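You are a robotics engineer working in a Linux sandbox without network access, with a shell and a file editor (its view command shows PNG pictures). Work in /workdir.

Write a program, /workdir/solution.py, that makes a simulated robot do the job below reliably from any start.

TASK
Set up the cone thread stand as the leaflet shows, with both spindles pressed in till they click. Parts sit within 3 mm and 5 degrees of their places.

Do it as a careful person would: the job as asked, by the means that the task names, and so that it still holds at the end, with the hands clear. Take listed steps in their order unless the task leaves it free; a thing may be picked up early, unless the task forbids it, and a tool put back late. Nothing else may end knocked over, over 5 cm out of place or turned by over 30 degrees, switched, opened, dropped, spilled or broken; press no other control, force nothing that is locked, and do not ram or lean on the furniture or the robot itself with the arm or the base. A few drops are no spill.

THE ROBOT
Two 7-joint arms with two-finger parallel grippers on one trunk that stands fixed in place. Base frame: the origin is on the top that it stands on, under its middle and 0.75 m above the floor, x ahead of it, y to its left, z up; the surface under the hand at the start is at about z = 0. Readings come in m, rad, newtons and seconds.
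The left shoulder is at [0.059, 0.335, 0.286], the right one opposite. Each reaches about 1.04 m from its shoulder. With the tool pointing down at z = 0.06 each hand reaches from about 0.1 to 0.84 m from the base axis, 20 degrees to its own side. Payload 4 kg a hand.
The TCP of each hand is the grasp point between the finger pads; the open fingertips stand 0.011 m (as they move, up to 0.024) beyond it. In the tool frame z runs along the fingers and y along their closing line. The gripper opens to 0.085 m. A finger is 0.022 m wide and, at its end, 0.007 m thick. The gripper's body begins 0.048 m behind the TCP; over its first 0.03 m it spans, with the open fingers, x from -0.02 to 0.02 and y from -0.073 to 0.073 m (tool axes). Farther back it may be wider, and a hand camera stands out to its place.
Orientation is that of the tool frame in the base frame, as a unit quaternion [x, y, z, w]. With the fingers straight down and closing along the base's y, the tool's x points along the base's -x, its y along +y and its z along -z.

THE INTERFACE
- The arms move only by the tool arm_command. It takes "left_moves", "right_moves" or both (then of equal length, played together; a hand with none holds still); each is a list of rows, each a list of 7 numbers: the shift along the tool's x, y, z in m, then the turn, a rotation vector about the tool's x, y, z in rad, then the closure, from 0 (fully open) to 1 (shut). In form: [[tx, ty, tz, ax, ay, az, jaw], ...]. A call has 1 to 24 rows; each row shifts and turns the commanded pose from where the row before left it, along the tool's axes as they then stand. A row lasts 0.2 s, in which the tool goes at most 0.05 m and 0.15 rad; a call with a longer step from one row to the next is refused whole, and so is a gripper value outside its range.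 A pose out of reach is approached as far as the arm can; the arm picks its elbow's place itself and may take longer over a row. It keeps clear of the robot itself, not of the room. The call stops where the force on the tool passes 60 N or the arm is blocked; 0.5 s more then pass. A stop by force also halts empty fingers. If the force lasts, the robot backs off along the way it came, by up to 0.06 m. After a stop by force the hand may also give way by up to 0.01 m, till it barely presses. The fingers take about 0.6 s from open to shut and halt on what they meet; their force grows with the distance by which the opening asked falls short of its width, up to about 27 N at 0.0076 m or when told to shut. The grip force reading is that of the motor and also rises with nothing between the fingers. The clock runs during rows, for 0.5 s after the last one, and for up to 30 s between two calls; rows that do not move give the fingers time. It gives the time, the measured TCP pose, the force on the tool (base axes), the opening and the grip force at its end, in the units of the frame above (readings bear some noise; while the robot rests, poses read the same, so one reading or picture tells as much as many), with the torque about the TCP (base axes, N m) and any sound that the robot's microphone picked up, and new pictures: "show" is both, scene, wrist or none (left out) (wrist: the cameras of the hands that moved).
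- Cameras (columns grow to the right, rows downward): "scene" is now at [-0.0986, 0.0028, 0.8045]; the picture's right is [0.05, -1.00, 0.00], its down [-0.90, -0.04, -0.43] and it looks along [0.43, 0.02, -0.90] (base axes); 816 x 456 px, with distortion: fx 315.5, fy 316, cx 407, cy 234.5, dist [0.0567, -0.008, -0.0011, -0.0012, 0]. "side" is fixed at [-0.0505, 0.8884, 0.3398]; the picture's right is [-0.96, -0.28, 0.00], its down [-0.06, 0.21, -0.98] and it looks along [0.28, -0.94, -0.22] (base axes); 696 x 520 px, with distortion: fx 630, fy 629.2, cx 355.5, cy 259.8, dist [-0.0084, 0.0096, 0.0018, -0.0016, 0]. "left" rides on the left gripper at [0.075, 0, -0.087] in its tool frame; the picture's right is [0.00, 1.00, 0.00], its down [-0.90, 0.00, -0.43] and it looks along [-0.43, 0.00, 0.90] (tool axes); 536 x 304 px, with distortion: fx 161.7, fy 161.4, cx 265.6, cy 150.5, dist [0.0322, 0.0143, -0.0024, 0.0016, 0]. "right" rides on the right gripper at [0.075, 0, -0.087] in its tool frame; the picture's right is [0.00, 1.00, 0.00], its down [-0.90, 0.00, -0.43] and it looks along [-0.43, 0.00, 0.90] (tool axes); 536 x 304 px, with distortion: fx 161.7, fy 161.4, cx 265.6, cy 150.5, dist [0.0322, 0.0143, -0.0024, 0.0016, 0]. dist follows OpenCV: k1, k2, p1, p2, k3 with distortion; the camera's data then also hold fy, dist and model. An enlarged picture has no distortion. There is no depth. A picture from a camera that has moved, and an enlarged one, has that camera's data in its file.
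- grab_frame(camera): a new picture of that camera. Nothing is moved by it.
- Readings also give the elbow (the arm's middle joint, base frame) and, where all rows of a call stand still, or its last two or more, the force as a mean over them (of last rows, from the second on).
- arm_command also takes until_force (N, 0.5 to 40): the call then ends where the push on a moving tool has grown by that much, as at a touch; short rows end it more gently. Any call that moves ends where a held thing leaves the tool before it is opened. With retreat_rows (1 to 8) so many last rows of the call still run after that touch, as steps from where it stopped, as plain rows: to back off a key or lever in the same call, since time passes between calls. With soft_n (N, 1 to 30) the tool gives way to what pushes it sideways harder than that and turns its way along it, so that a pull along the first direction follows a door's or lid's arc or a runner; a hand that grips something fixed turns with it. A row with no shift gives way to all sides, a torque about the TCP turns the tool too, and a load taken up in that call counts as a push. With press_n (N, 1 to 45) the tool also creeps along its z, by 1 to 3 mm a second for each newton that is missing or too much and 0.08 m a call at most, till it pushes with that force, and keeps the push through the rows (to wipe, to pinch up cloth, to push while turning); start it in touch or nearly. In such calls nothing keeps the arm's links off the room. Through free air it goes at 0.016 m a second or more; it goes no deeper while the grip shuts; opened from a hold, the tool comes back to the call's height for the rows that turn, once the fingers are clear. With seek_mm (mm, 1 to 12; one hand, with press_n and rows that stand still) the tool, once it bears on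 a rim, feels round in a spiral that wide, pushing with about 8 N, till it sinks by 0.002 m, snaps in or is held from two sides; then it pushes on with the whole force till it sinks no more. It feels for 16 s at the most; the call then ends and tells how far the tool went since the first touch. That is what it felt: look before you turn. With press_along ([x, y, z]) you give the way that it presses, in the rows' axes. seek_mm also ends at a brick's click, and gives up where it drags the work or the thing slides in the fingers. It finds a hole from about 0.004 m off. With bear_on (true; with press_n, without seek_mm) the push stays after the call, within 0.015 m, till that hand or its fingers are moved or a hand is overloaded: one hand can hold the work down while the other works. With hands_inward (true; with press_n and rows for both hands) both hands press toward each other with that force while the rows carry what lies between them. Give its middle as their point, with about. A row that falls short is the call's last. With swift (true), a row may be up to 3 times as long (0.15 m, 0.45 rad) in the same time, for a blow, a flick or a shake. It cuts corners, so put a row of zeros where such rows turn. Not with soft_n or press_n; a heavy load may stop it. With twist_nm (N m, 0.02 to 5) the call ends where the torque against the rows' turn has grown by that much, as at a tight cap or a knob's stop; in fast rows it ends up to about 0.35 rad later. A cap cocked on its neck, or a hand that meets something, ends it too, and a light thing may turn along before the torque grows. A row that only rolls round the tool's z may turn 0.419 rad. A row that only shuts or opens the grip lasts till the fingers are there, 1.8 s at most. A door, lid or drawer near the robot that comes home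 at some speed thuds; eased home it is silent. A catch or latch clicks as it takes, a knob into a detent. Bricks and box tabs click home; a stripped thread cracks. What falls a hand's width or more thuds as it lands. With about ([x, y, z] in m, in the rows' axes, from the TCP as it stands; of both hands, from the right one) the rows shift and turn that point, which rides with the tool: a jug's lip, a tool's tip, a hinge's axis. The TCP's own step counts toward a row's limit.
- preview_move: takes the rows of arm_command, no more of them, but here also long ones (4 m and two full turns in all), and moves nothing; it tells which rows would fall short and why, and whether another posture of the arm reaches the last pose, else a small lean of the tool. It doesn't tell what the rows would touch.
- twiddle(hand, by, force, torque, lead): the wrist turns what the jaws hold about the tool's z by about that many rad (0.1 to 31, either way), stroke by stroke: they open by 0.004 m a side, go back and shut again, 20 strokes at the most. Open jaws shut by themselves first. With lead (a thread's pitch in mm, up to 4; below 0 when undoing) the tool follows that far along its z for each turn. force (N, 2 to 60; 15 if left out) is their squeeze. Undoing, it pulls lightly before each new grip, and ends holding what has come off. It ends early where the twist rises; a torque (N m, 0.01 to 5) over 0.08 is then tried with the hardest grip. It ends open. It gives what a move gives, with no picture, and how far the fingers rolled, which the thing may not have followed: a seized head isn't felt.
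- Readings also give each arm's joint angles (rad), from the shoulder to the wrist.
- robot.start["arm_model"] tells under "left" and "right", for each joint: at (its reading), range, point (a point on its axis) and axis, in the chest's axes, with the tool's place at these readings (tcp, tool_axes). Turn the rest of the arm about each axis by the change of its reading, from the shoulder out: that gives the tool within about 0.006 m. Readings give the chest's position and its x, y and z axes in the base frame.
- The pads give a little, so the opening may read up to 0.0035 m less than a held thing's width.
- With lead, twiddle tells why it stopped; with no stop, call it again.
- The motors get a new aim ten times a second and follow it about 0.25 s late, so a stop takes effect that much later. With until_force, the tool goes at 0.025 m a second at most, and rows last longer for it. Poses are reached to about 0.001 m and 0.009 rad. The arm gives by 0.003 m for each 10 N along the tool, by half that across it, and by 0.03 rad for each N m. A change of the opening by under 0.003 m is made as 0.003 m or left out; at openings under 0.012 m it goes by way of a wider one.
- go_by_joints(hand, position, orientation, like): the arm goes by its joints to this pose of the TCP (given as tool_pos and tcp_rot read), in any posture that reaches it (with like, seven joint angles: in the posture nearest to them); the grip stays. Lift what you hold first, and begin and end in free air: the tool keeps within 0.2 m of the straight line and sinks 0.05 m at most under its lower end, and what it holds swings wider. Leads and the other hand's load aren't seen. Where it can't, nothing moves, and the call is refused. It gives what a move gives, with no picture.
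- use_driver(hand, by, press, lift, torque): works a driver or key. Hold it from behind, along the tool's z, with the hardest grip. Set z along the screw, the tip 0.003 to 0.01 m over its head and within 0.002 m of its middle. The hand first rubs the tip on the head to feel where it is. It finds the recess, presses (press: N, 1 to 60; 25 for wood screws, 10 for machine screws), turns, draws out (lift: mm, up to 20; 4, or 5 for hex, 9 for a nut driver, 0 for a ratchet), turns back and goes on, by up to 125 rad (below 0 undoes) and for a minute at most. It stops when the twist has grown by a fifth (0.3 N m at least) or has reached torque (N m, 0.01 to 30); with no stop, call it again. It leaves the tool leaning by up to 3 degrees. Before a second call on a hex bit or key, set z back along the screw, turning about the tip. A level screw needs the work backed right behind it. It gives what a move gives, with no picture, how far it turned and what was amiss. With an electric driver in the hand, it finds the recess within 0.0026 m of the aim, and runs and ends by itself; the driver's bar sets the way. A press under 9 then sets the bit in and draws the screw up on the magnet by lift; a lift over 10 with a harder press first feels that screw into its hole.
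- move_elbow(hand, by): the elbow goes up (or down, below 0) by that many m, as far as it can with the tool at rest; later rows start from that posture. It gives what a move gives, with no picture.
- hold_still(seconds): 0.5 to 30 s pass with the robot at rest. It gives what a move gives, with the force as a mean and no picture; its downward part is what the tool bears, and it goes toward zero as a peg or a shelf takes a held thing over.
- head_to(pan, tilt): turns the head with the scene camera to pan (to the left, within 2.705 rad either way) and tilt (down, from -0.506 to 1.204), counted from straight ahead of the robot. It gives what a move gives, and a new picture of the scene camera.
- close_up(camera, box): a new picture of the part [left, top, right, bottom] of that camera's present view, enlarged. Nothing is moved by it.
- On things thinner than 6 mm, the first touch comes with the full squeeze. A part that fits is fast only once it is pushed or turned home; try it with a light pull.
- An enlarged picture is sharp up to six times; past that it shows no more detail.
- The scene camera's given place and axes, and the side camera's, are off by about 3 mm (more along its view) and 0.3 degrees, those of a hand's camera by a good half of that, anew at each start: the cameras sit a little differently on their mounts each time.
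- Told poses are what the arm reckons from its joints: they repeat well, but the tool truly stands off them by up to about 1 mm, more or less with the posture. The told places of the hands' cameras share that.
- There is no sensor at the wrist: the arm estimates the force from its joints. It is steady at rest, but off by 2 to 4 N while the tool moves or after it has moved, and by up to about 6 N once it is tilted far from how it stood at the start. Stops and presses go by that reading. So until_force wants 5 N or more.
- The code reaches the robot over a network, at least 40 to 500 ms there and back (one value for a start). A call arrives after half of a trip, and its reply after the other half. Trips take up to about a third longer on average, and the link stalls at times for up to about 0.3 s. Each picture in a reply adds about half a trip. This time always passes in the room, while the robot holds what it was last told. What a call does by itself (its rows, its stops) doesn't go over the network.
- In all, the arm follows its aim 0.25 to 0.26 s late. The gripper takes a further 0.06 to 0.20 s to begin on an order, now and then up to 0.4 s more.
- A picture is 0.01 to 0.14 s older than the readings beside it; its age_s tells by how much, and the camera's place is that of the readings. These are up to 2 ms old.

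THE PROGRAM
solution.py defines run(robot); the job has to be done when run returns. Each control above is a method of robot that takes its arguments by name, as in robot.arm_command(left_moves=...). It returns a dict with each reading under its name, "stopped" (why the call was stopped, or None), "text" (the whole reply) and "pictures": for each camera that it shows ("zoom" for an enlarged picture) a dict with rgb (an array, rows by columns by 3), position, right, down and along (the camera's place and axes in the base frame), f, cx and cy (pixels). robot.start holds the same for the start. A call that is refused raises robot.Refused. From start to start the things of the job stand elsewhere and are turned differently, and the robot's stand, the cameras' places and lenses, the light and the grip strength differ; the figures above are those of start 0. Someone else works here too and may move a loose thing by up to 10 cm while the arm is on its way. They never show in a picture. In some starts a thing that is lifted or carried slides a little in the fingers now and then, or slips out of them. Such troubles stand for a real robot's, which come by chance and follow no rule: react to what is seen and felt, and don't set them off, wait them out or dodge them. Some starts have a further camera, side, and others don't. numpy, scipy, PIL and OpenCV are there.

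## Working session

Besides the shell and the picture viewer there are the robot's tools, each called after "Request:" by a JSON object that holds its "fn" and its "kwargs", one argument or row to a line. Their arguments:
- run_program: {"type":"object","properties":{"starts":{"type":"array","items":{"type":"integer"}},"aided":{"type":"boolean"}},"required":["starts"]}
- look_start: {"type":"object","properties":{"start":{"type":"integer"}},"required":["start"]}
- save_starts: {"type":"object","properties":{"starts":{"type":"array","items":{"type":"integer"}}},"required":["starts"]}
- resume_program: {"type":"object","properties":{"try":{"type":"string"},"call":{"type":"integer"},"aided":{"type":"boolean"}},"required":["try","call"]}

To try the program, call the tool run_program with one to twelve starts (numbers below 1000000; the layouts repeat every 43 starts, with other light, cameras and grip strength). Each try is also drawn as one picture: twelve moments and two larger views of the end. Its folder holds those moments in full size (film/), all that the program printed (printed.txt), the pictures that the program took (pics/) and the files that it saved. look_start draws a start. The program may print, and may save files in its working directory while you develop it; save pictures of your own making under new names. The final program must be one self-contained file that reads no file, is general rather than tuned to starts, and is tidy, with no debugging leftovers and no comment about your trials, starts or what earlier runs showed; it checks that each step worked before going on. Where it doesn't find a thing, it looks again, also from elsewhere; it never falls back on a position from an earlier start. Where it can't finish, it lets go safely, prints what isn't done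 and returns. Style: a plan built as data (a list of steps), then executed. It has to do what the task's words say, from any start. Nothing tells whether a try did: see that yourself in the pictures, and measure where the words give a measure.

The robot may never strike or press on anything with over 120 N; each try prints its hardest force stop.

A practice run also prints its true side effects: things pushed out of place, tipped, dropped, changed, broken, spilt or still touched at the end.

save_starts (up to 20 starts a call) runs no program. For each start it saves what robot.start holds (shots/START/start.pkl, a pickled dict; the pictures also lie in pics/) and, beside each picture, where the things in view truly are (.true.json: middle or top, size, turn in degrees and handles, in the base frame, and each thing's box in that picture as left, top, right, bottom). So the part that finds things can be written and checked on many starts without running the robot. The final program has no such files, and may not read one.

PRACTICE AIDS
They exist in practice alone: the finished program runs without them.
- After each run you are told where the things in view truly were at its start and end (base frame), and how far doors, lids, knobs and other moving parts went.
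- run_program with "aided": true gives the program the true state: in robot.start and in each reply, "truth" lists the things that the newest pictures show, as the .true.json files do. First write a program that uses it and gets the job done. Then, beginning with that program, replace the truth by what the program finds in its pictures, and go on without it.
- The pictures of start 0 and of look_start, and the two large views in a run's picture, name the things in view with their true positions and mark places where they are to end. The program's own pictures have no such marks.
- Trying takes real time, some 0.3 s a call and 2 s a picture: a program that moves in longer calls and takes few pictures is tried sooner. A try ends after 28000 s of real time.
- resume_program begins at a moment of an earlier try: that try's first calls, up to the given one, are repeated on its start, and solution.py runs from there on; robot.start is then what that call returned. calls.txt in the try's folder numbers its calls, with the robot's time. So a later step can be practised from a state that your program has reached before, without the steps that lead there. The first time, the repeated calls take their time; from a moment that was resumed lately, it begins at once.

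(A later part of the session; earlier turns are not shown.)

Request:
{"fn": "run_program", "kwargs": {
  "starts": [7,8,17,27,32,35,40,42,24,30],
  "aided": true
}}

```text
start 7: the program ran to its end; ended at 437 s after 348 calls; force stops 0; side effects: none; picture: runs/013_start7/film.png
truly, at the start (base frame, m): thread stand base middle [0.216, 0.073, 0.017], turned -54.0 degrees; cone holder middle [0.145, 0.232, 0.019], turned 156.0 degrees; thread cone middle [0.092, -0.215, 0.043], turned 116.0 degrees; cone holder middle [0.359, 0.258, 0.027], turned -59.0 degrees; thread cone middle [0.137, -0.021, 0.023], turned -48.0 degrees; guide mast middle [0.318, -0.214, 0.121], turned -92.0 degrees; spindle middle [0.332, 0.355, 0.051], turned -95.0 degrees; spindle middle [0.327, 0.305, 0.051], turned -95.0 degrees; thread stand leaflet middle [0.507, -0.015, 0.133], turned -83.0 degrees; spindle board middle [0.273, 0.31, 0.012], turned -95.0 degrees; doll quilt middle [0.384, 0.514, 0.021], its own corners [[0.357, 0.55, 0.001], [0.293, 0.418, 0.013], [0.444, 0.426, 0.001], [0.398, 0.603, 0.005]], 28% lying open; thread cone board middle [0.258, -0.212, 0.017], turned -92.0 degrees
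truly, at the end (base frame, m): thread stand base middle [0.216, 0.074, 0.017], turned -54.0 degrees; cone holder middle [0.25, 0.027, 0.039], turned 161.0 degrees; thread cone middle [0.181, 0.121, 0.067], turned 62.0 degrees; cone holder middle [0.181, 0.12, 0.039], turned 23.0 degrees; thread cone middle [0.249, 0.028, 0.067], turned -162.0 degrees; guide mast middle [0.216, 0.073, 0.12], turned -54.0 degrees; spindle middle [0.182, 0.12, 0.05], turned -174.0 degrees; spindle middle [0.25, 0.027, 0.05], turned -113.0 degrees; doll quilt middle [0.384, 0.514, 0.021], its own corners [[0.357, 0.55, 0.001], [0.293, 0.418, 0.013], [0.444, 0.426, 0.001], [0.398, 0.603, 0.005]], 28% lying open; spindle board middle [0.273, 0.31, 0.012], turned -95.0 degrees; thread cone board middle [0.257, -0.212, 0.017], turned -92.0 degrees
done: press the left spindle into the base
done: press the right spindle into the base
done: slide a holder onto the left spindle
done: slide a holder onto the right spindle
done: set the red cone on the left holder
done: set the blue cone on the right holder
stand the mast in its socket, eyes over the cones: the mast did not go in
done: stand the mast in its socket, eyes over the cones

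start 8: the program ran to its end; ended at 413 s after 333 calls; force stops 0; side effects: none; picture: runs/013_start8/film.png
truly, at the start (base frame, m): thread stand base middle [0.282, -0.025, 0.017], turned 91.0 degrees; cone holder middle [0.195, 0.184, 0.019], turned 82.0 degrees; thread cone middle [0.136, -0.256, 0.023], turned 82.0 degrees; cone holder middle [0.38, 0.194, 0.027], turned 81.0 degrees; thread cone middle [0.288, -0.178, 0.051], turned 21.0 degrees; guide mast middle [0.365, -0.245, 0.121], turned -90.0 degrees; spindle middle [0.363, 0.287, 0.051], turned -84.0 degrees; spindle middle [0.369, 0.237, 0.051], turned -84.0 degrees; thread stand leaflet middle [0.556, -0.086, 0.133], turned -83.0 degrees; thread cone board middle [0.305, -0.245, 0.017], turned -90.0 degrees; spindle board middle [0.314, 0.231, 0.012], turned -84.0 degrees; doll quilt middle [0.434, 0.464, 0.021], its own corners [[0.407, 0.5, 0.001], [0.343, 0.368, 0.013], [0.494, 0.375, 0.001], [0.448, 0.553, 0.005]], 28% lying open
truly, at the end (base frame, m): thread stand base middle [0.282, -0.025, 0.017], turned 91.0 degrees; cone holder middle [0.281, 0.033, 0.039], turned 83.0 degrees; thread cone middle [0.142, -0.035, 0.043], turned 162.0 degrees; cone holder middle [0.282, -0.083, 0.039], turned 143.0 degrees; thread cone middle [0.288, -0.178, 0.051], turned 21.0 degrees; guide mast middle [0.365, -0.245, 0.121], turned -90.0 degrees; spindle middle [0.281, 0.033, 0.05], turned -120.0 degrees; spindle middle [0.283, -0.083, 0.05], turned -44.0 degrees; doll quilt middle [0.434, 0.464, 0.021], its own corners [[0.407, 0.5, 0.001], [0.343, 0.368, 0.013], [0.494, 0.375, 0.001], [0.448, 0.553, 0.005]], 28% lying open; thread cone board middle [0.305,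 -0.245, 0.017], turned -90.0 degrees; spindle board middle [0.314, 0.231, 0.012], turned -84.0 degrees; thread stand leaflet middle [0.556, -0.086, 0.133], turned -83.0 degrees
done: press the left spindle into the base
done: press the right spindle into the base
done: slide a holder onto the left spindle
done: slide a holder onto the right spindle
set the red cone on the left holder: the red cone had to be moved first
set the red cone on the left holder: the base is not where it was
set the red cone on the left holder: the base is not where it was
set the red cone on the left holder: the base is not where it was
set the red cone on the left holder: the base is not where it was
set the red cone on the left holder: the base is not where it was
set the red cone on the left holder: the base is not where it was
set the red cone on the left holder: the base is not where it was
set the red cone on the left holder: the base is not where it was
set the red cone on the left holder: the base is not where it was
not done: set the red cone on the left holder
not done: set the blue cone on the right holder
not done: stand the mast in its socket, eyes over the cones

start 17: the program ran to its end; ended at 453 s after 323 calls; force stops 0; side effects: none; picture: runs/013_start17/film.png
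truly, at the start (base frame, m): thread stand base middle [0.243, -0.125, 0.017], turned 24.0 degrees; cone holder middle [0.242, 0.127, 0.027], turned 26.0 degrees; thread cone middle [0.194, -0.442, 0.051], turned -110.0 degrees; cone holder middle [0.201, 0.025, 0.027], turned -81.0 degrees; thread cone middle [0.131, -0.25, 0.023], turned 42.0 degrees; guide mast middle [0.324, -0.389, 0.121], turned -92.0 degrees; spindle middle [0.311, 0.128, 0.051], turned -91.0 degrees; spindle middle [0.31, 0.078, 0.051], turned -91.0 degrees; thread stand leaflet middle [0.504, -0.201, 0.133], turned -84.0 degrees; spindle board middle [0.255, 0.079, 0.012], turned -91.0 degrees; thread cone board middle [0.264, -0.387, 0.017], turned -92.0 degrees
truly, at the end (base frame, m): thread stand base middle [0.243, -0.125, 0.017], turned 24.0 degrees; cone holder middle [0.297, -0.101, 0.039], turned 51.0 degrees; thread cone middle [0.139, -0.07, 0.043], turned -36.0 degrees; cone holder middle [0.19, -0.149, 0.039], turned -37.0 degrees; thread cone middle [0.131, -0.25, 0.023], turned 42.0 degrees; guide mast middle [0.324, -0.389, 0.121], turned -92.0 degrees; spindle middle [0.296, -0.101, 0.05], turned -141.0 degrees; spindle middle [0.191, -0.149, 0.05], turned -156.0 degrees; doll quilt middle [0.384, 0.314, 0.021], its own corners [[0.357, 0.35, 0.001], [0.293, 0.218, 0.013], [0.444, 0.226, 0.001], [0.398, 0.403, 0.005]], 28% lying open; thread stand leaflet middle [0.504, -0.201, 0.133], turned -84.0 degrees; thread cone board middle [0.264, -0.387, 0.017], turned -92.0 degrees
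done: press the left spindle into the base
done: press the right spindle into the base
done: slide a holder onto the left spindle
done: slide a holder onto the right spindle
set the red cone on the left holder: the base is not where it was
set the red cone on the left holder: the base is not where it was
set the red cone on the left holder: the base is not where it was
set the red cone on the left holder: the base is not where it was
set the red cone on the left holder: the base is not where it was
set the red cone on the left holder: the base is not where it was
set the red cone on the left holder: the base is not where it was
set the red cone on the left holder: the base is not where it was
set the red cone on the left holder: the base is not where it was
set the red cone on the left holder: the base is not where it was
not done: set the red cone on the left holder
not done: set the blue cone on the right holder
not done: stand the mast in its socket, eyes over the cones

start 27: the program ran to its end; ended at 458 s after 331 calls; force stops 0; side effects: none; picture: runs/013_start27/film.png
truly, at the start (base frame, m): thread stand base middle [0.311, -0.215, 0.017], turned -2.0 degrees; cone holder middle [0.292, 0.065, 0.027], turned 146.0 degrees; thread cone middle [0.196, -0.589, 0.023], turned -47.0 degrees; cone holder middle [0.271, -0.058, 0.024], turned -152.0 degrees; thread cone middle [0.165, -0.385, 0.023], turned 81.0 degrees; guide mast middle [0.381, -0.456, 0.121], turned -97.0 degrees; spindle middle [0.363, 0.076, 0.051], turned -93.0 degrees; spindle middle [0.36, 0.026, 0.051], turned -93.0 degrees; thread stand leaflet middle [0.578, -0.144, 0.133], turned -94.0 degrees; thread cone board middle [0.321, -0.448, 0.017],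 turned -97.0 degrees; spindle board middle [0.305, 0.029, 0.012], turned -93.0 degrees; doll quilt middle [0.434, 0.264, 0.021], its own corners [[0.407, 0.3, 0.001], [0.343, 0.168, 0.013], [0.494, 0.176, 0.001], [0.448, 0.353, 0.005]], 28% lying open
truly, at the end (base frame, m): thread stand base middle [0.311, -0.215, 0.017], turned -2.0 degrees; cone holder middle [0.253, -0.213, 0.039], turned 159.0 degrees; thread cone middle [0.279, -0.11, 0.043], turned -3.0 degrees; cone holder middle [0.369, -0.218, 0.039], turned 105.0 degrees; thread cone middle [0.165, -0.385, 0.023], turned 81.0 degrees; guide mast middle [0.381, -0.456, 0.121], turned -97.0 degrees; spindle middle [0.369, -0.217, 0.05], turned -76.0 degrees; spindle middle [0.253, -0.213, 0.05], turned -92.0 degrees; thread cone board middle [0.321, -0.448, 0.017], turned -97.0 degrees; doll quilt middle [0.434, 0.264, 0.021], its own corners [[0.407, 0.3, 0.001], [0.343, 0.168, 0.013], [0.494, 0.176, 0.001], [0.448, 0.353, 0.005]], 28% lying open; thread stand leaflet middle [0.578, -0.144, 0.133], turned -94.0 degrees
done: press the left spindle into the base
done: press the right spindle into the base
done: slide a holder onto the left spindle
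done: slide a holder onto the right spindle
set the red cone on the left holder: the base is not where it was
set the red cone on the left holder: the base is not where it was
set the red cone on the left holder: the base is not where it was
set the red cone on the left holder: the base is not where it was
set the red cone on the left holder: the base is not where it was
set the red cone on the left holder: the base is not where it was
set the red cone on the left holder: the base is not where it was
set the red cone on the left holder: the base is not where it was
set the red cone on the left holder: the base is not where it was
set the red cone on the left holder: the base is not where it was
not done: set the red cone on the left holder
not done: set the blue cone on the right holder
not done: stand the mast in its socket, eyes over the cones

start 32: the program ran to its end; ended at 583 s after 417 calls; force stops 0; side effects: none; picture: runs/013_start32/film.png
truly, at the start (base frame, m): thread stand base middle [0.228, -0.165, 0.017], turned -60.0 degrees; cone holder middle [0.374, 0.028, 0.027], turned -76.0 degrees; thread cone middle [0.151, -0.424, 0.023], turned -133.0 degrees; cone holder middle [0.202, 0.086, 0.023], turned 83.0 degrees; thread cone middle [0.17, -0.324, 0.023], turned 87.0 degrees; guide mast middle [0.377, -0.448, 0.121], turned -106.0 degrees; spindle middle [0.363, 0.145, 0.051], turned -86.0 degrees; spindle middle [0.366, 0.095, 0.051], turned -86.0 degrees; thread stand leaflet middle [0.545, -0.028, 0.133], turned -93.0 degrees; thread cone board middle [0.319, -0.431, 0.017], turned -106.0 degrees; spindle board middle [0.312, 0.092, 0.012], turned -86.0 degrees
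truly, at the end (base frame, m): thread stand base middle [0.228, -0.165, 0.017], turned -60.0 degrees; cone holder middle [0.257, -0.215, 0.039], turned -46.0 degrees; thread cone middle [0.199, -0.114, 0.067], turned 11.0 degrees; cone holder middle [0.199, -0.115, 0.039], turned 78.0 degrees; thread cone middle [0.258, -0.216, 0.067], turned -66.0 degrees; guide mast middle [0.228, -0.165, 0.12], turned 120.0 degrees; spindle middle [0.199, -0.114, 0.05], turned -150.0 degrees; spindle middle [0.257, -0.215, 0.05], turned -105.0 degrees; doll quilt middle [0.434, 0.314, 0.021], its own corners [[0.407, 0.35, 0.001], [0.343, 0.218, 0.013], [0.494, 0.225, 0.001], [0.448, 0.403, 0.005]], 28% lying open; thread cone board middle [0.319, -0.431, 0.017], turned -106.0 degrees
done: press the left spindle into the base
done: press the right spindle into the base
done: slide a holder onto the left spindle
done: slide a holder onto the right spindle
set the red cone on the left holder: the red cone had to be moved first
done: set the red cone on the left holder
set the blue cone on the right holder: the blue cone had to be moved first
done: set the blue cone on the right holder
stand the mast in its socket, eyes over the cones: the mast did not go in
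done: stand the mast in its socket, eyes over the cones

start 35: the program ran to its end; ended at 474 s after 326 calls; force stops 0; side effects: none; picture: runs/013_start35/film.png
truly, at the start (base frame, m): thread stand base middle [0.33, 0.012, 0.017], turned -126.0 degrees; cone holder middle [0.299, 0.262, 0.027], turned -83.0 degrees; thread cone middle [0.133, -0.265, 0.023], turned 84.0 degrees; cone holder middle [0.337, 0.19, 0.027], turned -47.0 degrees; thread cone middle [0.276, -0.221, 0.051], turned -170.0 degrees; guide mast middle [0.365, -0.245, 0.121], turned -90.0 degrees; spindle middle [0.346, 0.29, 0.051], turned -83.0 degrees; spindle middle [0.352, 0.24, 0.051], turned -83.0 degrees; thread stand leaflet middle [0.571, 0.067, 0.133], turned -84.0 degrees; thread cone board middle [0.305, -0.245, 0.017], turned -90.0 degrees; spindle board middle [0.297, 0.234, 0.012], turned -83.0 degrees
truly, at the end (base frame, m): thread stand base middle [0.33, 0.012, 0.017], turned -126.0 degrees; cone holder middle [0.296, -0.035, 0.039], turned -75.0 degrees; thread cone middle [0.14, -0.073, 0.043], turned -138.0 degrees; cone holder middle [0.364, 0.06, 0.039], turned -67.0 degrees; thread cone middle [0.276, -0.221, 0.051], turned -170.0 degrees; guide mast middle [0.365, -0.245, 0.121], turned -90.0 degrees; spindle middle [0.296, -0.035, 0.05], turned -126.0 degrees; spindle middle [0.364, 0.059, 0.05], turned -81.0 degrees; doll quilt middle [0.434, 0.464, 0.021], its own corners [[0.407, 0.5, 0.001], [0.343, 0.368, 0.013], [0.494, 0.376, 0.001], [0.448, 0.553, 0.005]], 28% lying open; thread cone board middle [0.305, -0.245, 0.017], turned -90.0 degrees; spindle board middle [0.297, 0.234, 0.012], turned -83.0 degrees
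done: press the left spindle into the base
done: press the right spindle into the base
done: slide a holder onto the left spindle
done: slide a holder onto the right spindle
set the red cone on the left holder: the red cone had to be moved first
set the red cone on the left holder: the base is not where it was
set the red cone on the left holder: the base is not where it was
set the red cone on the left holder: the base is not where it was
set the red cone on the left holder: the base is not where it was
set the red cone on the left holder: the base is not where it was
set the red cone on the left holder: the base is not where it was
set the red cone on the left holder: the base is not where it was
set the red cone on the left holder: the base is not where it was
set the red cone on the left holder: no way for the left hand to its station
not done: set the red cone on the left holder
not done: set the blue cone on the right holder
not done: stand the mast in its socket, eyes over the cones

start 40: the program ran to its end; ended at 378 s after 333 calls; force stops 0; side effects: none; picture: runs/013_start40/film.png
truly, at the start (base frame, m): thread stand base middle [0.339, 0.014, 0.017], turned 97.0 degrees; cone holder middle [0.286, 0.163, 0.027], turned -50.0 degrees; thread cone middle [0.229, -0.331, 0.051], turned -112.0 degrees; cone holder middle [0.213, 0.205, 0.027], turned -123.0 degrees; thread cone middle [0.153, -0.177, 0.023], turned -108.0 degrees; guide mast middle [0.373, -0.279, 0.121], turned -100.0 degrees; spindle middle [0.347, 0.285, 0.051], turned -90.0 degrees; spindle middle [0.347, 0.235, 0.051], turned -90.0 degrees; thread cone board middle [0.314, -0.268, 0.017], turned -100.0 degrees; thread stand leaflet middle [0.546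, 0.09, 0.133], turned -89.0 degrees; spindle board middle [0.292, 0.235, 0.012], turned -90.0 degrees
truly, at the end (base frame, m): thread stand base middle [0.339, 0.014, 0.017], turned 97.0 degrees; cone holder middle [0.346, -0.044, 0.039], turned -28.0 degrees; thread cone middle [0.345, -0.044, 0.067], turned -90.0 degrees; cone holder middle [0.332, 0.071, 0.039], turned -39.0 degrees; thread cone middle [0.332, 0.071, 0.067], turned -24.0 degrees; guide mast middle [0.338, 0.014, 0.12], turned -82.0 degrees; spindle middle [0.332, 0.071, 0.05], turned -158.0 degrees; spindle middle [0.346, -0.044, 0.05], turned -83.0 degrees; doll quilt middle [0.434, 0.464, 0.021], its own corners [[0.407, 0.5, 0.001], [0.343, 0.368, 0.013], [0.494, 0.375, 0.001], [0.448, 0.553, 0.005]], 28% lying open; thread cone board middle [0.314, -0.268, 0.017], turned -100.0 degrees; spindle board middle [0.292, 0.235, 0.012], turned -90.0 degrees; thread stand leaflet middle [0.546, 0.09, 0.133], turned -89.0 degrees
done: press the left spindle into the base
done: press the right spindle into the base
done: slide a holder onto the left spindle
done: slide a holder onto the right spindle
done: set the red cone on the left holder
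done: set the blue cone on the right holder
done: stand the mast in its socket, eyes over the cones

start 42: the program ran to its end; ended at 322 s after 442 calls; force stops 0; side effects: none; picture: runs/013_start42/film.png
truly, at the start (base frame, m): thread stand base middle [0.275, -0.024, 0.017], turned -34.0 degrees; cone holder middle [0.206, 0.213, 0.024], turned -161.0 degrees; thread cone middle [0.147, -0.289, 0.023], turned 96.0 degrees; cone holder middle [0.226, 0.138, 0.023], turned -73.0 degrees; thread cone middle [0.318, -0.219, 0.051], turned 31.0 degrees; guide mast middle [0.379, -0.255, 0.121], turned -92.0 degrees; spindle middle [0.363, 0.296, 0.051], turned -87.0 degrees; spindle middle [0.366, 0.246, 0.051], turned -87.0 degrees; thread stand leaflet middle [0.575, 0.006, 0.133], turned -91.0 degrees; spindle board middle [0.311, 0.243, 0.012], turned -87.0 degrees; thread cone board middle [0.32, -0.253, 0.017], turned -92.0 degrees; doll quilt middle [0.434, 0.464, 0.021], its own corners [[0.407, 0.5, 0.001], [0.343, 0.368, 0.013], [0.494, 0.375, 0.001], [0.448, 0.553, 0.005]], 28% lying open
truly, at the end (base frame, m): thread stand base middle [0.275, -0.024, 0.017], turned -34.0 degrees; cone holder middle [0.323, -0.057, 0.039], turned -125.0 degrees; thread cone middle [0.147, -0.289, 0.023], turned 96.0 degrees; cone holder middle [0.227, 0.008, 0.039], turned 45.0 degrees; thread cone middle [0.318, -0.219, 0.051], turned 31.0 degrees; guide mast middle [0.379, -0.255, 0.121], turned -92.0 degrees; spindle middle [0.227, 0.009, 0.05], turned -139.0 degrees; spindle middle [0.323, -0.056, 0.05], turned -154.0 degrees; doll quilt middle [0.434, 0.464, 0.021], its own corners [[0.407, 0.5, 0.001], [0.343, 0.368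, 0.013], [0.494, 0.375, 0.001], [0.448, 0.553, 0.005]], 28% lying open; thread cone board middle [0.32, -0.253, 0.017], turned -92.0 degrees; spindle board middle [0.311, 0.243, 0.012], turned -87.0 degrees
done: press the left spindle into the base
done: press the right spindle into the base
done: slide a holder onto the left spindle
done: slide a holder onto the right spindle
set the red cone on the left holder: no way to move the red cone
set the red cone on the left holder: no way to move the red cone
set the red cone on the left holder: no way to move the red cone
set the red cone on the left holder: no way to move the red cone
set the red cone on the left holder: no way to move the red cone
set the red cone on the left holder: no way to move the red cone
set the red cone on the left holder: no way to move the red cone
set the red cone on the left holder: no way to move the red cone
set the red cone on the left holder: no way to move the red cone
set the red cone on the left holder: no way to move the red cone
not done: set the red cone on the left holder
not done: set the blue cone on the right holder
not done: stand the mast in its socket, eyes over the cones

start 24: the program ran to its end; ended at 462 s after 373 calls; force stops 0; side effects: none; picture: runs/013_start24/film.png
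truly, at the start (base frame, m): thread stand base middle [0.263, -0.159, 0.017], turned -179.0 degrees; cone holder middle [0.21, 0.075, 0.027], turned -40.0 degrees; thread cone middle [0.26, -0.391, 0.051], turned -90.0 degrees; cone holder middle [0.338, 0.086, 0.027], turned 143.0 degrees; thread cone middle [0.242, -0.223, 0.038], turned 55.0 degrees; guide mast middle [0.365, -0.345, 0.121], turned -90.0 degrees; spindle middle [0.344, 0.201, 0.051], turned -87.0 degrees; spindle middle [0.346, 0.151, 0.051], turned -87.0 degrees; thread stand leaflet middle [0.561, -0.094, 0.133], turned -89.0 degrees; thread cone board middle [0.305, -0.345, 0.017], turned -90.0 degrees; spindle board middle [0.291, 0.148, 0.012], turned -87.0 degrees
truly, at the end (base frame, m): thread stand base middle [0.263, -0.159, 0.017], turned -179.0 degrees; cone holder middle [0.321, -0.158, 0.039], turned -99.0 degrees; thread cone middle [0.321, -0.157, 0.067], turned -48.0 degrees; cone holder middle [0.205, -0.16, 0.039], turned 153.0 degrees; thread cone middle [0.268, -0.032, 0.043], turned 152.0 degrees; guide mast middle [0.365, -0.345, 0.121], turned -90.0 degrees; spindle middle [0.205, -0.16, 0.05], turned -89.0 degrees; spindle middle [0.321, -0.158, 0.05], turned -85.0 degrees; doll quilt middle [0.434, 0.364, 0.021], its own corners [[0.407, 0.4, 0.001], [0.343, 0.268, 0.013], [0.494, 0.275, 0.001], [0.448, 0.453, 0.005]], 28% lying open; thread cone board middle [0.305, -0.345, 0.017], turned -90.0 degrees; spindle board middle [0.291, 0.149, 0.012], turned -87.0 degrees; thread stand leaflet middle [0.561, -0.094, 0.133], turned -89.0 degrees
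done: press the left spindle into the base
done: press the right spindle into the base
done: slide a holder onto the left spindle
done: slide a holder onto the right spindle
done: set the red cone on the left holder
set the blue cone on the right holder: the base is not where it was
set the blue cone on the right holder: the base is not where it was
set the blue cone on the right holder: the base is not where it was
set the blue cone on the right holder: the base is not where it was
set the blue cone on the right holder: the base is not where it was
set the blue cone on the right holder: the base is not where it was
set the blue cone on the right holder: the base is not where it was
set the blue cone on the right holder: the base is not where it was
set the blue cone on the right holder: the base is not where it was
set the blue cone on the right holder: the base is not where it was
not done: set the blue cone on the right holder
not done: stand the mast in its socket, eyes over the cones

start 30: the program ran to its end; ended at 469 s after 377 calls; force stops 0; side effects: none; picture: runs/013_start30/film.png
truly, at the start (base frame, m): thread stand base middle [0.227, -0.091, 0.017], turned 93.0 degrees; cone holder middle [0.208, 0.188, 0.027], turned -73.0 degrees; thread cone middle [0.17, -0.416, 0.051], turned 171.0 degrees; cone holder middle [0.36, 0.091, 0.024], turned -19.0 degrees; thread cone middle [0.213, -0.204, 0.038], turned 56.0 degrees; guide mast middle [0.306, -0.34, 0.121], turned -90.0 degrees; spindle middle [0.325, 0.185, 0.051], turned -100.0 degrees; spindle middle [0.316, 0.136, 0.051], turned -100.0 degrees; thread stand leaflet middle [0.502, -0.016, 0.133], turned -87.0 degrees; spindle board middle [0.262, 0.146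, 0.012], turned -100.0 degrees; thread cone board middle [0.246, -0.34, 0.017], turned -90.0 degrees
truly, at the end (base frame, m): thread stand base middle [0.227, -0.091, 0.017], turned 93.0 degrees; cone holder middle [0.23, -0.149, 0.039], turned -60.0 degrees; thread cone middle [0.23, -0.149, 0.067], turned -170.0 degrees; cone holder middle [0.224, -0.033, 0.039], turned 178.0 degrees; thread cone middle [0.224, -0.033, 0.067], turned 167.0 degrees; guide mast middle [0.228, -0.091, 0.12], turned 93.0 degrees; spindle middle [0.225, -0.033, 0.05], turned -87.0 degrees; spindle middle [0.23, -0.149, 0.05], turned -148.0 degrees; doll quilt middle [0.384, 0.364, 0.021], its own corners [[0.357, 0.4, 0.001], [0.293, 0.268, 0.013], [0.444, 0.276, 0.001], [0.398, 0.453, 0.005]], 28% lying open; thread cone board middle [0.246, -0.34, 0.017], turned -90.0 degrees; spindle board middle [0.262, 0.146, 0.012], turned -100.0 degrees
done: press the left spindle into the base
done: press the right spindle into the base
slide a holder onto the left spindle: the blue cone had to be moved first
done: slide a holder onto the left spindle
done: slide a holder onto the right spindle
set the red cone on the left holder: the red cone slipped out of the fingers
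done: set the red cone on the left holder
done: set the blue cone on the right holder
done: stand the mast in its socket, eyes over the cones
```

```bash
cd /workdir; for s in 8 17 24; do grep -B2 -m2 "base is not where" runs/013_start$s/trace.txt | cut -c1-200; done; for s in 7 8 17 27 32 35 40 42 24 30; do echo -n "$s: "; grep -h "surveyed" runs/013_start$s/trace.txt; done; grep -h "  grasp" runs/013_start*/trace.txt | grep cone | tr '\n' ';'
```

```text
#242 t=273 cpu=54 left 8 {} [0.2865, -0.0771, 0.1796] F [0.6, -3.2, -0.9] w 0.0495 q [-0.1, 1.1, -1.2, 1.8, 0.0, 0.8, 1.6]  
   fit219 follow BASE ['l103'] q0.14/0.05 [0.77] [0.03] at [281.1 -24.9  -0.7] moved [0.3 0.7 0. ] lean 0.2
set the red cone on the left holder: the base is not where it was
--
#253 t=288 cpu=58 left 24 {} [0.286, -0.0777, 0.1806] F [1.8, -1.6, -1.3] w 0.0495 q [-0.0, 0.9, -0.9, 1.8, -0.3, 0.8, 1.9]  
   fit230 follow BASE ['l109'] q0.15/0.06 [0.76] [0.03] at [280.4 -24.6  -0.2] moved [ 0.4 -0.4  0. ] lean 0.1
set the red cone on the left holder: the base is not where it was
#224 t=314 cpu=55 right 3 {} [0.1972, -0.1494, 0.1785] F [0.0, 1.3, 0.6] w 0.0477 q [0.2, 0.6, -0.3, 2.0, -0.3, 1.3, -0.4]  
   fit200 follow BASE ['r94'] q0.28/0.10 [0.98] [0.04] at [ 243.4 -124.7   -0.8] moved [-0.1 -0.3  0.1] lean 0.1
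set the red cone on the left holder: the base is not where it was
--
#234 t=327 cpu=58 right 13 {} [0.1968, -0.148, 0.1789] F [-0.5, 2.4, 0.3] w 0.0477 q [0.2, 0.6, -0.2, 2.0, -0.3, 1.3, -0.4]  
   fit211 follow BASE ['r100'] q0.28/0.11 [0.98] [0.04] at [ 243.4 -124.5   -0. ] moved [ 0.5 -1.2 -0. ] lean 0.0
set the red cone on the left holder: the base is not where it was
#274 t=336 cpu=58 right 7 {} [0.2102, -0.1553, 0.1807] F [1.9, -1.4, -0.8] w 0.049 q [0.5, 0.6, -0.3, 1.8, -0.0, 1.5, -0.3]  
   fit233 follow BASE ['r114'] q0.28/0.11 [0.94] [0.05] at [ 262.3 -159.1   -0.7] moved [-0.3 -0.3  0.1] lean 0.1
set the blue cone on the right holder: the base is not where it was
--
#284 t=349 cpu=61 right 16 {} [0.2105, -0.1532, 0.1816] F [1.5, 1.1, -0.4] w 0.0469 q [0.5, 0.6, -0.3, 1.8, -0.0, 1.5, -0.3]  
   fit244 follow BASE ['r120'] q0.30/0.11 [0.96] [0.05] at [ 263.  -158.9   -0.1] moved [ 0.4 -1.2 -0.1] lean 0.1
set the blue cone on the right holder: the base is not where it was
7: surveyed; missing: []
8: surveyed; missing: []
17: surveyed; missing: []
27: surveyed; missing: []
32: surveyed; missing: []
35: surveyed; missing: []
40: surveyed; missing: []
42: surveyed; missing: []
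24: surveyed; missing: []
30: surveyed; missing: []
  grasp right red cone tilt 45  cost 1.7;  grasp right red cone tilt 29  cost 1.3;  grasp right blue cone tilt 45  cost 4.8;  grasp right red cone tilt 45  cost 2.9;  grasp right blue cone tilt 45  cost 3.8;  grasp right red cone tilt 45  cost 1.7;  grasp right red cone tilt 45  cost 1.7;  grasp right blue cone tilt 45  cost 2.5;  grasp left red cone tilt 95  cost 6.8;  grasp left red cone tilt 65  cost 3.5;  grasp left blue cone tilt 95  cost 3.6;  grasp right blue cone tilt 65  cost 3.4;  grasp left red cone tilt 95  cost 5.4;  grasp left red cone tilt 80  cost 6.7;  grasp right red cone tilt 29  cost 2.2;  grasp left blue cone tilt 65  cost 5.4;  grasp right red cone tilt 45  cost 2.3;  grasp left blue cone tilt 55  cost 6.6;  grasp left red cone tilt 95  cost 6.0;  grasp left red cone tilt 55  cost 4.1;
```

```bash
cd /workdir && for s in 7 32 40 30; do echo == $s; grep -E "^  (align mast|down|sought|seated|finger)|did not|slipped|^done" runs/013_start$s/trace.txt | tr -s ' ' | awk '/^done: set the blue/{f=1} f' | cut -c1-120; done
```

```text
== 7
done: set the blue cone on the right holder
 align mast [ 2.01 1.94 -12.21] 0.81 [0.49 0.58 0.68] [0.23 0.26 0.44]
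 align mast [-1.73 -0.41 -0.67] 0.82 [0.49 0.61 0.69] [0.22 0.25 0.4 ]
 down True [ 0.1 -0.1 -2.9] 27.5 False
 sought [-0.4 2.2 -3.3]
stand the mast in its socket, eyes over the cones: the mast did not go in
 align mast [ -1.93 1.95 -10.18] 0.89 [0.52 0.68 0.66] [0.22 0.27 0.39]
 align mast [ 0.76 0.64 -0.14] 0.52 [0.52 0.58 0.71] [0.23 0.26 0.4 ]
 down False [ 1.1 0.4 -9.6] 20.2 False
 down False [ 0.8 0.3 -24. ] 5.8 False
 down True [ 1.4 -0.1 -29.7] 0.1 False
 seated [ 0.3 -0.24 -1.03] 0.4 [0.59 0.62 0.59]
done: stand the mast in its socket, eyes over the cones
== 32
done: set the blue cone on the right holder
 align mast [ -0.41 3.04 -12.59] 1.53 [0.63 0.64 0.74] [0.24 0.26 0.29]
 align mast [ 0.36 0.37 -2.61] 0.96 [0.65 0.65 0.76] [0.23 0.26 0.3 ]
 align mast [ 0.07 0.15 -2.88] 1.15 [0.6 0.67 0.77] [0.23 0.25 0.29]
 align mast [-0.84 1.05 -3.1 ] 0.9 [0.63 0.63 0.78] [0.24 0.26 0.28]
 down True [ 0.1 0.5 -0.2] 33.1 False
 sought [ 0.1 2.4 -0.4]
stand the mast in its socket, eyes over the cones: the mast did not go in
 align mast [ -3.9 2.74 -11.2 ] 1.46 [0.67 0.59 0.76] [0.24 0.26 0.28]
 align mast [ 0.99 -1.84 0.61] 0.48 [0.66 0.69 0.78] [0.23 0.25 0.28]
 align mast [ 0.85 -1.36 -0.55] 0.91 [0.64 0.69 0.76] [0.23 0.25 0.28]
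 down False [ 0.7 0.2 -8.7] 21.2 False
 down False [ 0.3 0.1 -23.7] 6.2 False
 down True [ 0.2 0.1 -23.7] 6.2 False
 seated [ 0.85 -0.34 1.49] 0.4 [0.56 0.55 0.7 ]
done: stand the mast in its socket, eyes over the cones
== 40
done: set the blue cone on the right holder
 align mast [ -1.47 -0.92 -12.5 ] 0.59 [0.46 0.85 0.83] [0.25 0.28 0.45]
 align mast [-1.12 0. 0.03] 0.71 [0.47 0.84 0.8 ] [0.25 0.27 0.45]
 down False [ 0.4 0.6 -10.4] 19.7 False
 down False [ 0.3 0.6 -25.6] 4.5 False
 down True [ 0.3 0.5 -30.9] -0.8 False
 seated [-0.16 0.4 -1.73] 0.2 [0.47 0.64 0.71]
done: stand the mast in its socket, eyes over the cones
== 30
done: set the blue cone on the right holder
 align mast [ 0.12 -0.52 -12.58] 0.48 [0.43 0.74 0.64] [0.25 0.26 0.4 ]
 align mast [0.19 0.17 0.53] 1.0 [0.49 0.7 0.61] [0.24 0.26 0.43]
 down False [-0.9 -0.1 -9.9] 20.5 False
 down False [ -0.9 0. -25.8] 4.6 False
 down True [ 0.1 0. -30.7] -0.3 False
 seated [-0.04 -0.91 -2.22] 0.1 [0.43 0.72 0.59]
done: stand the mast in its socket, eyes over the cones
```

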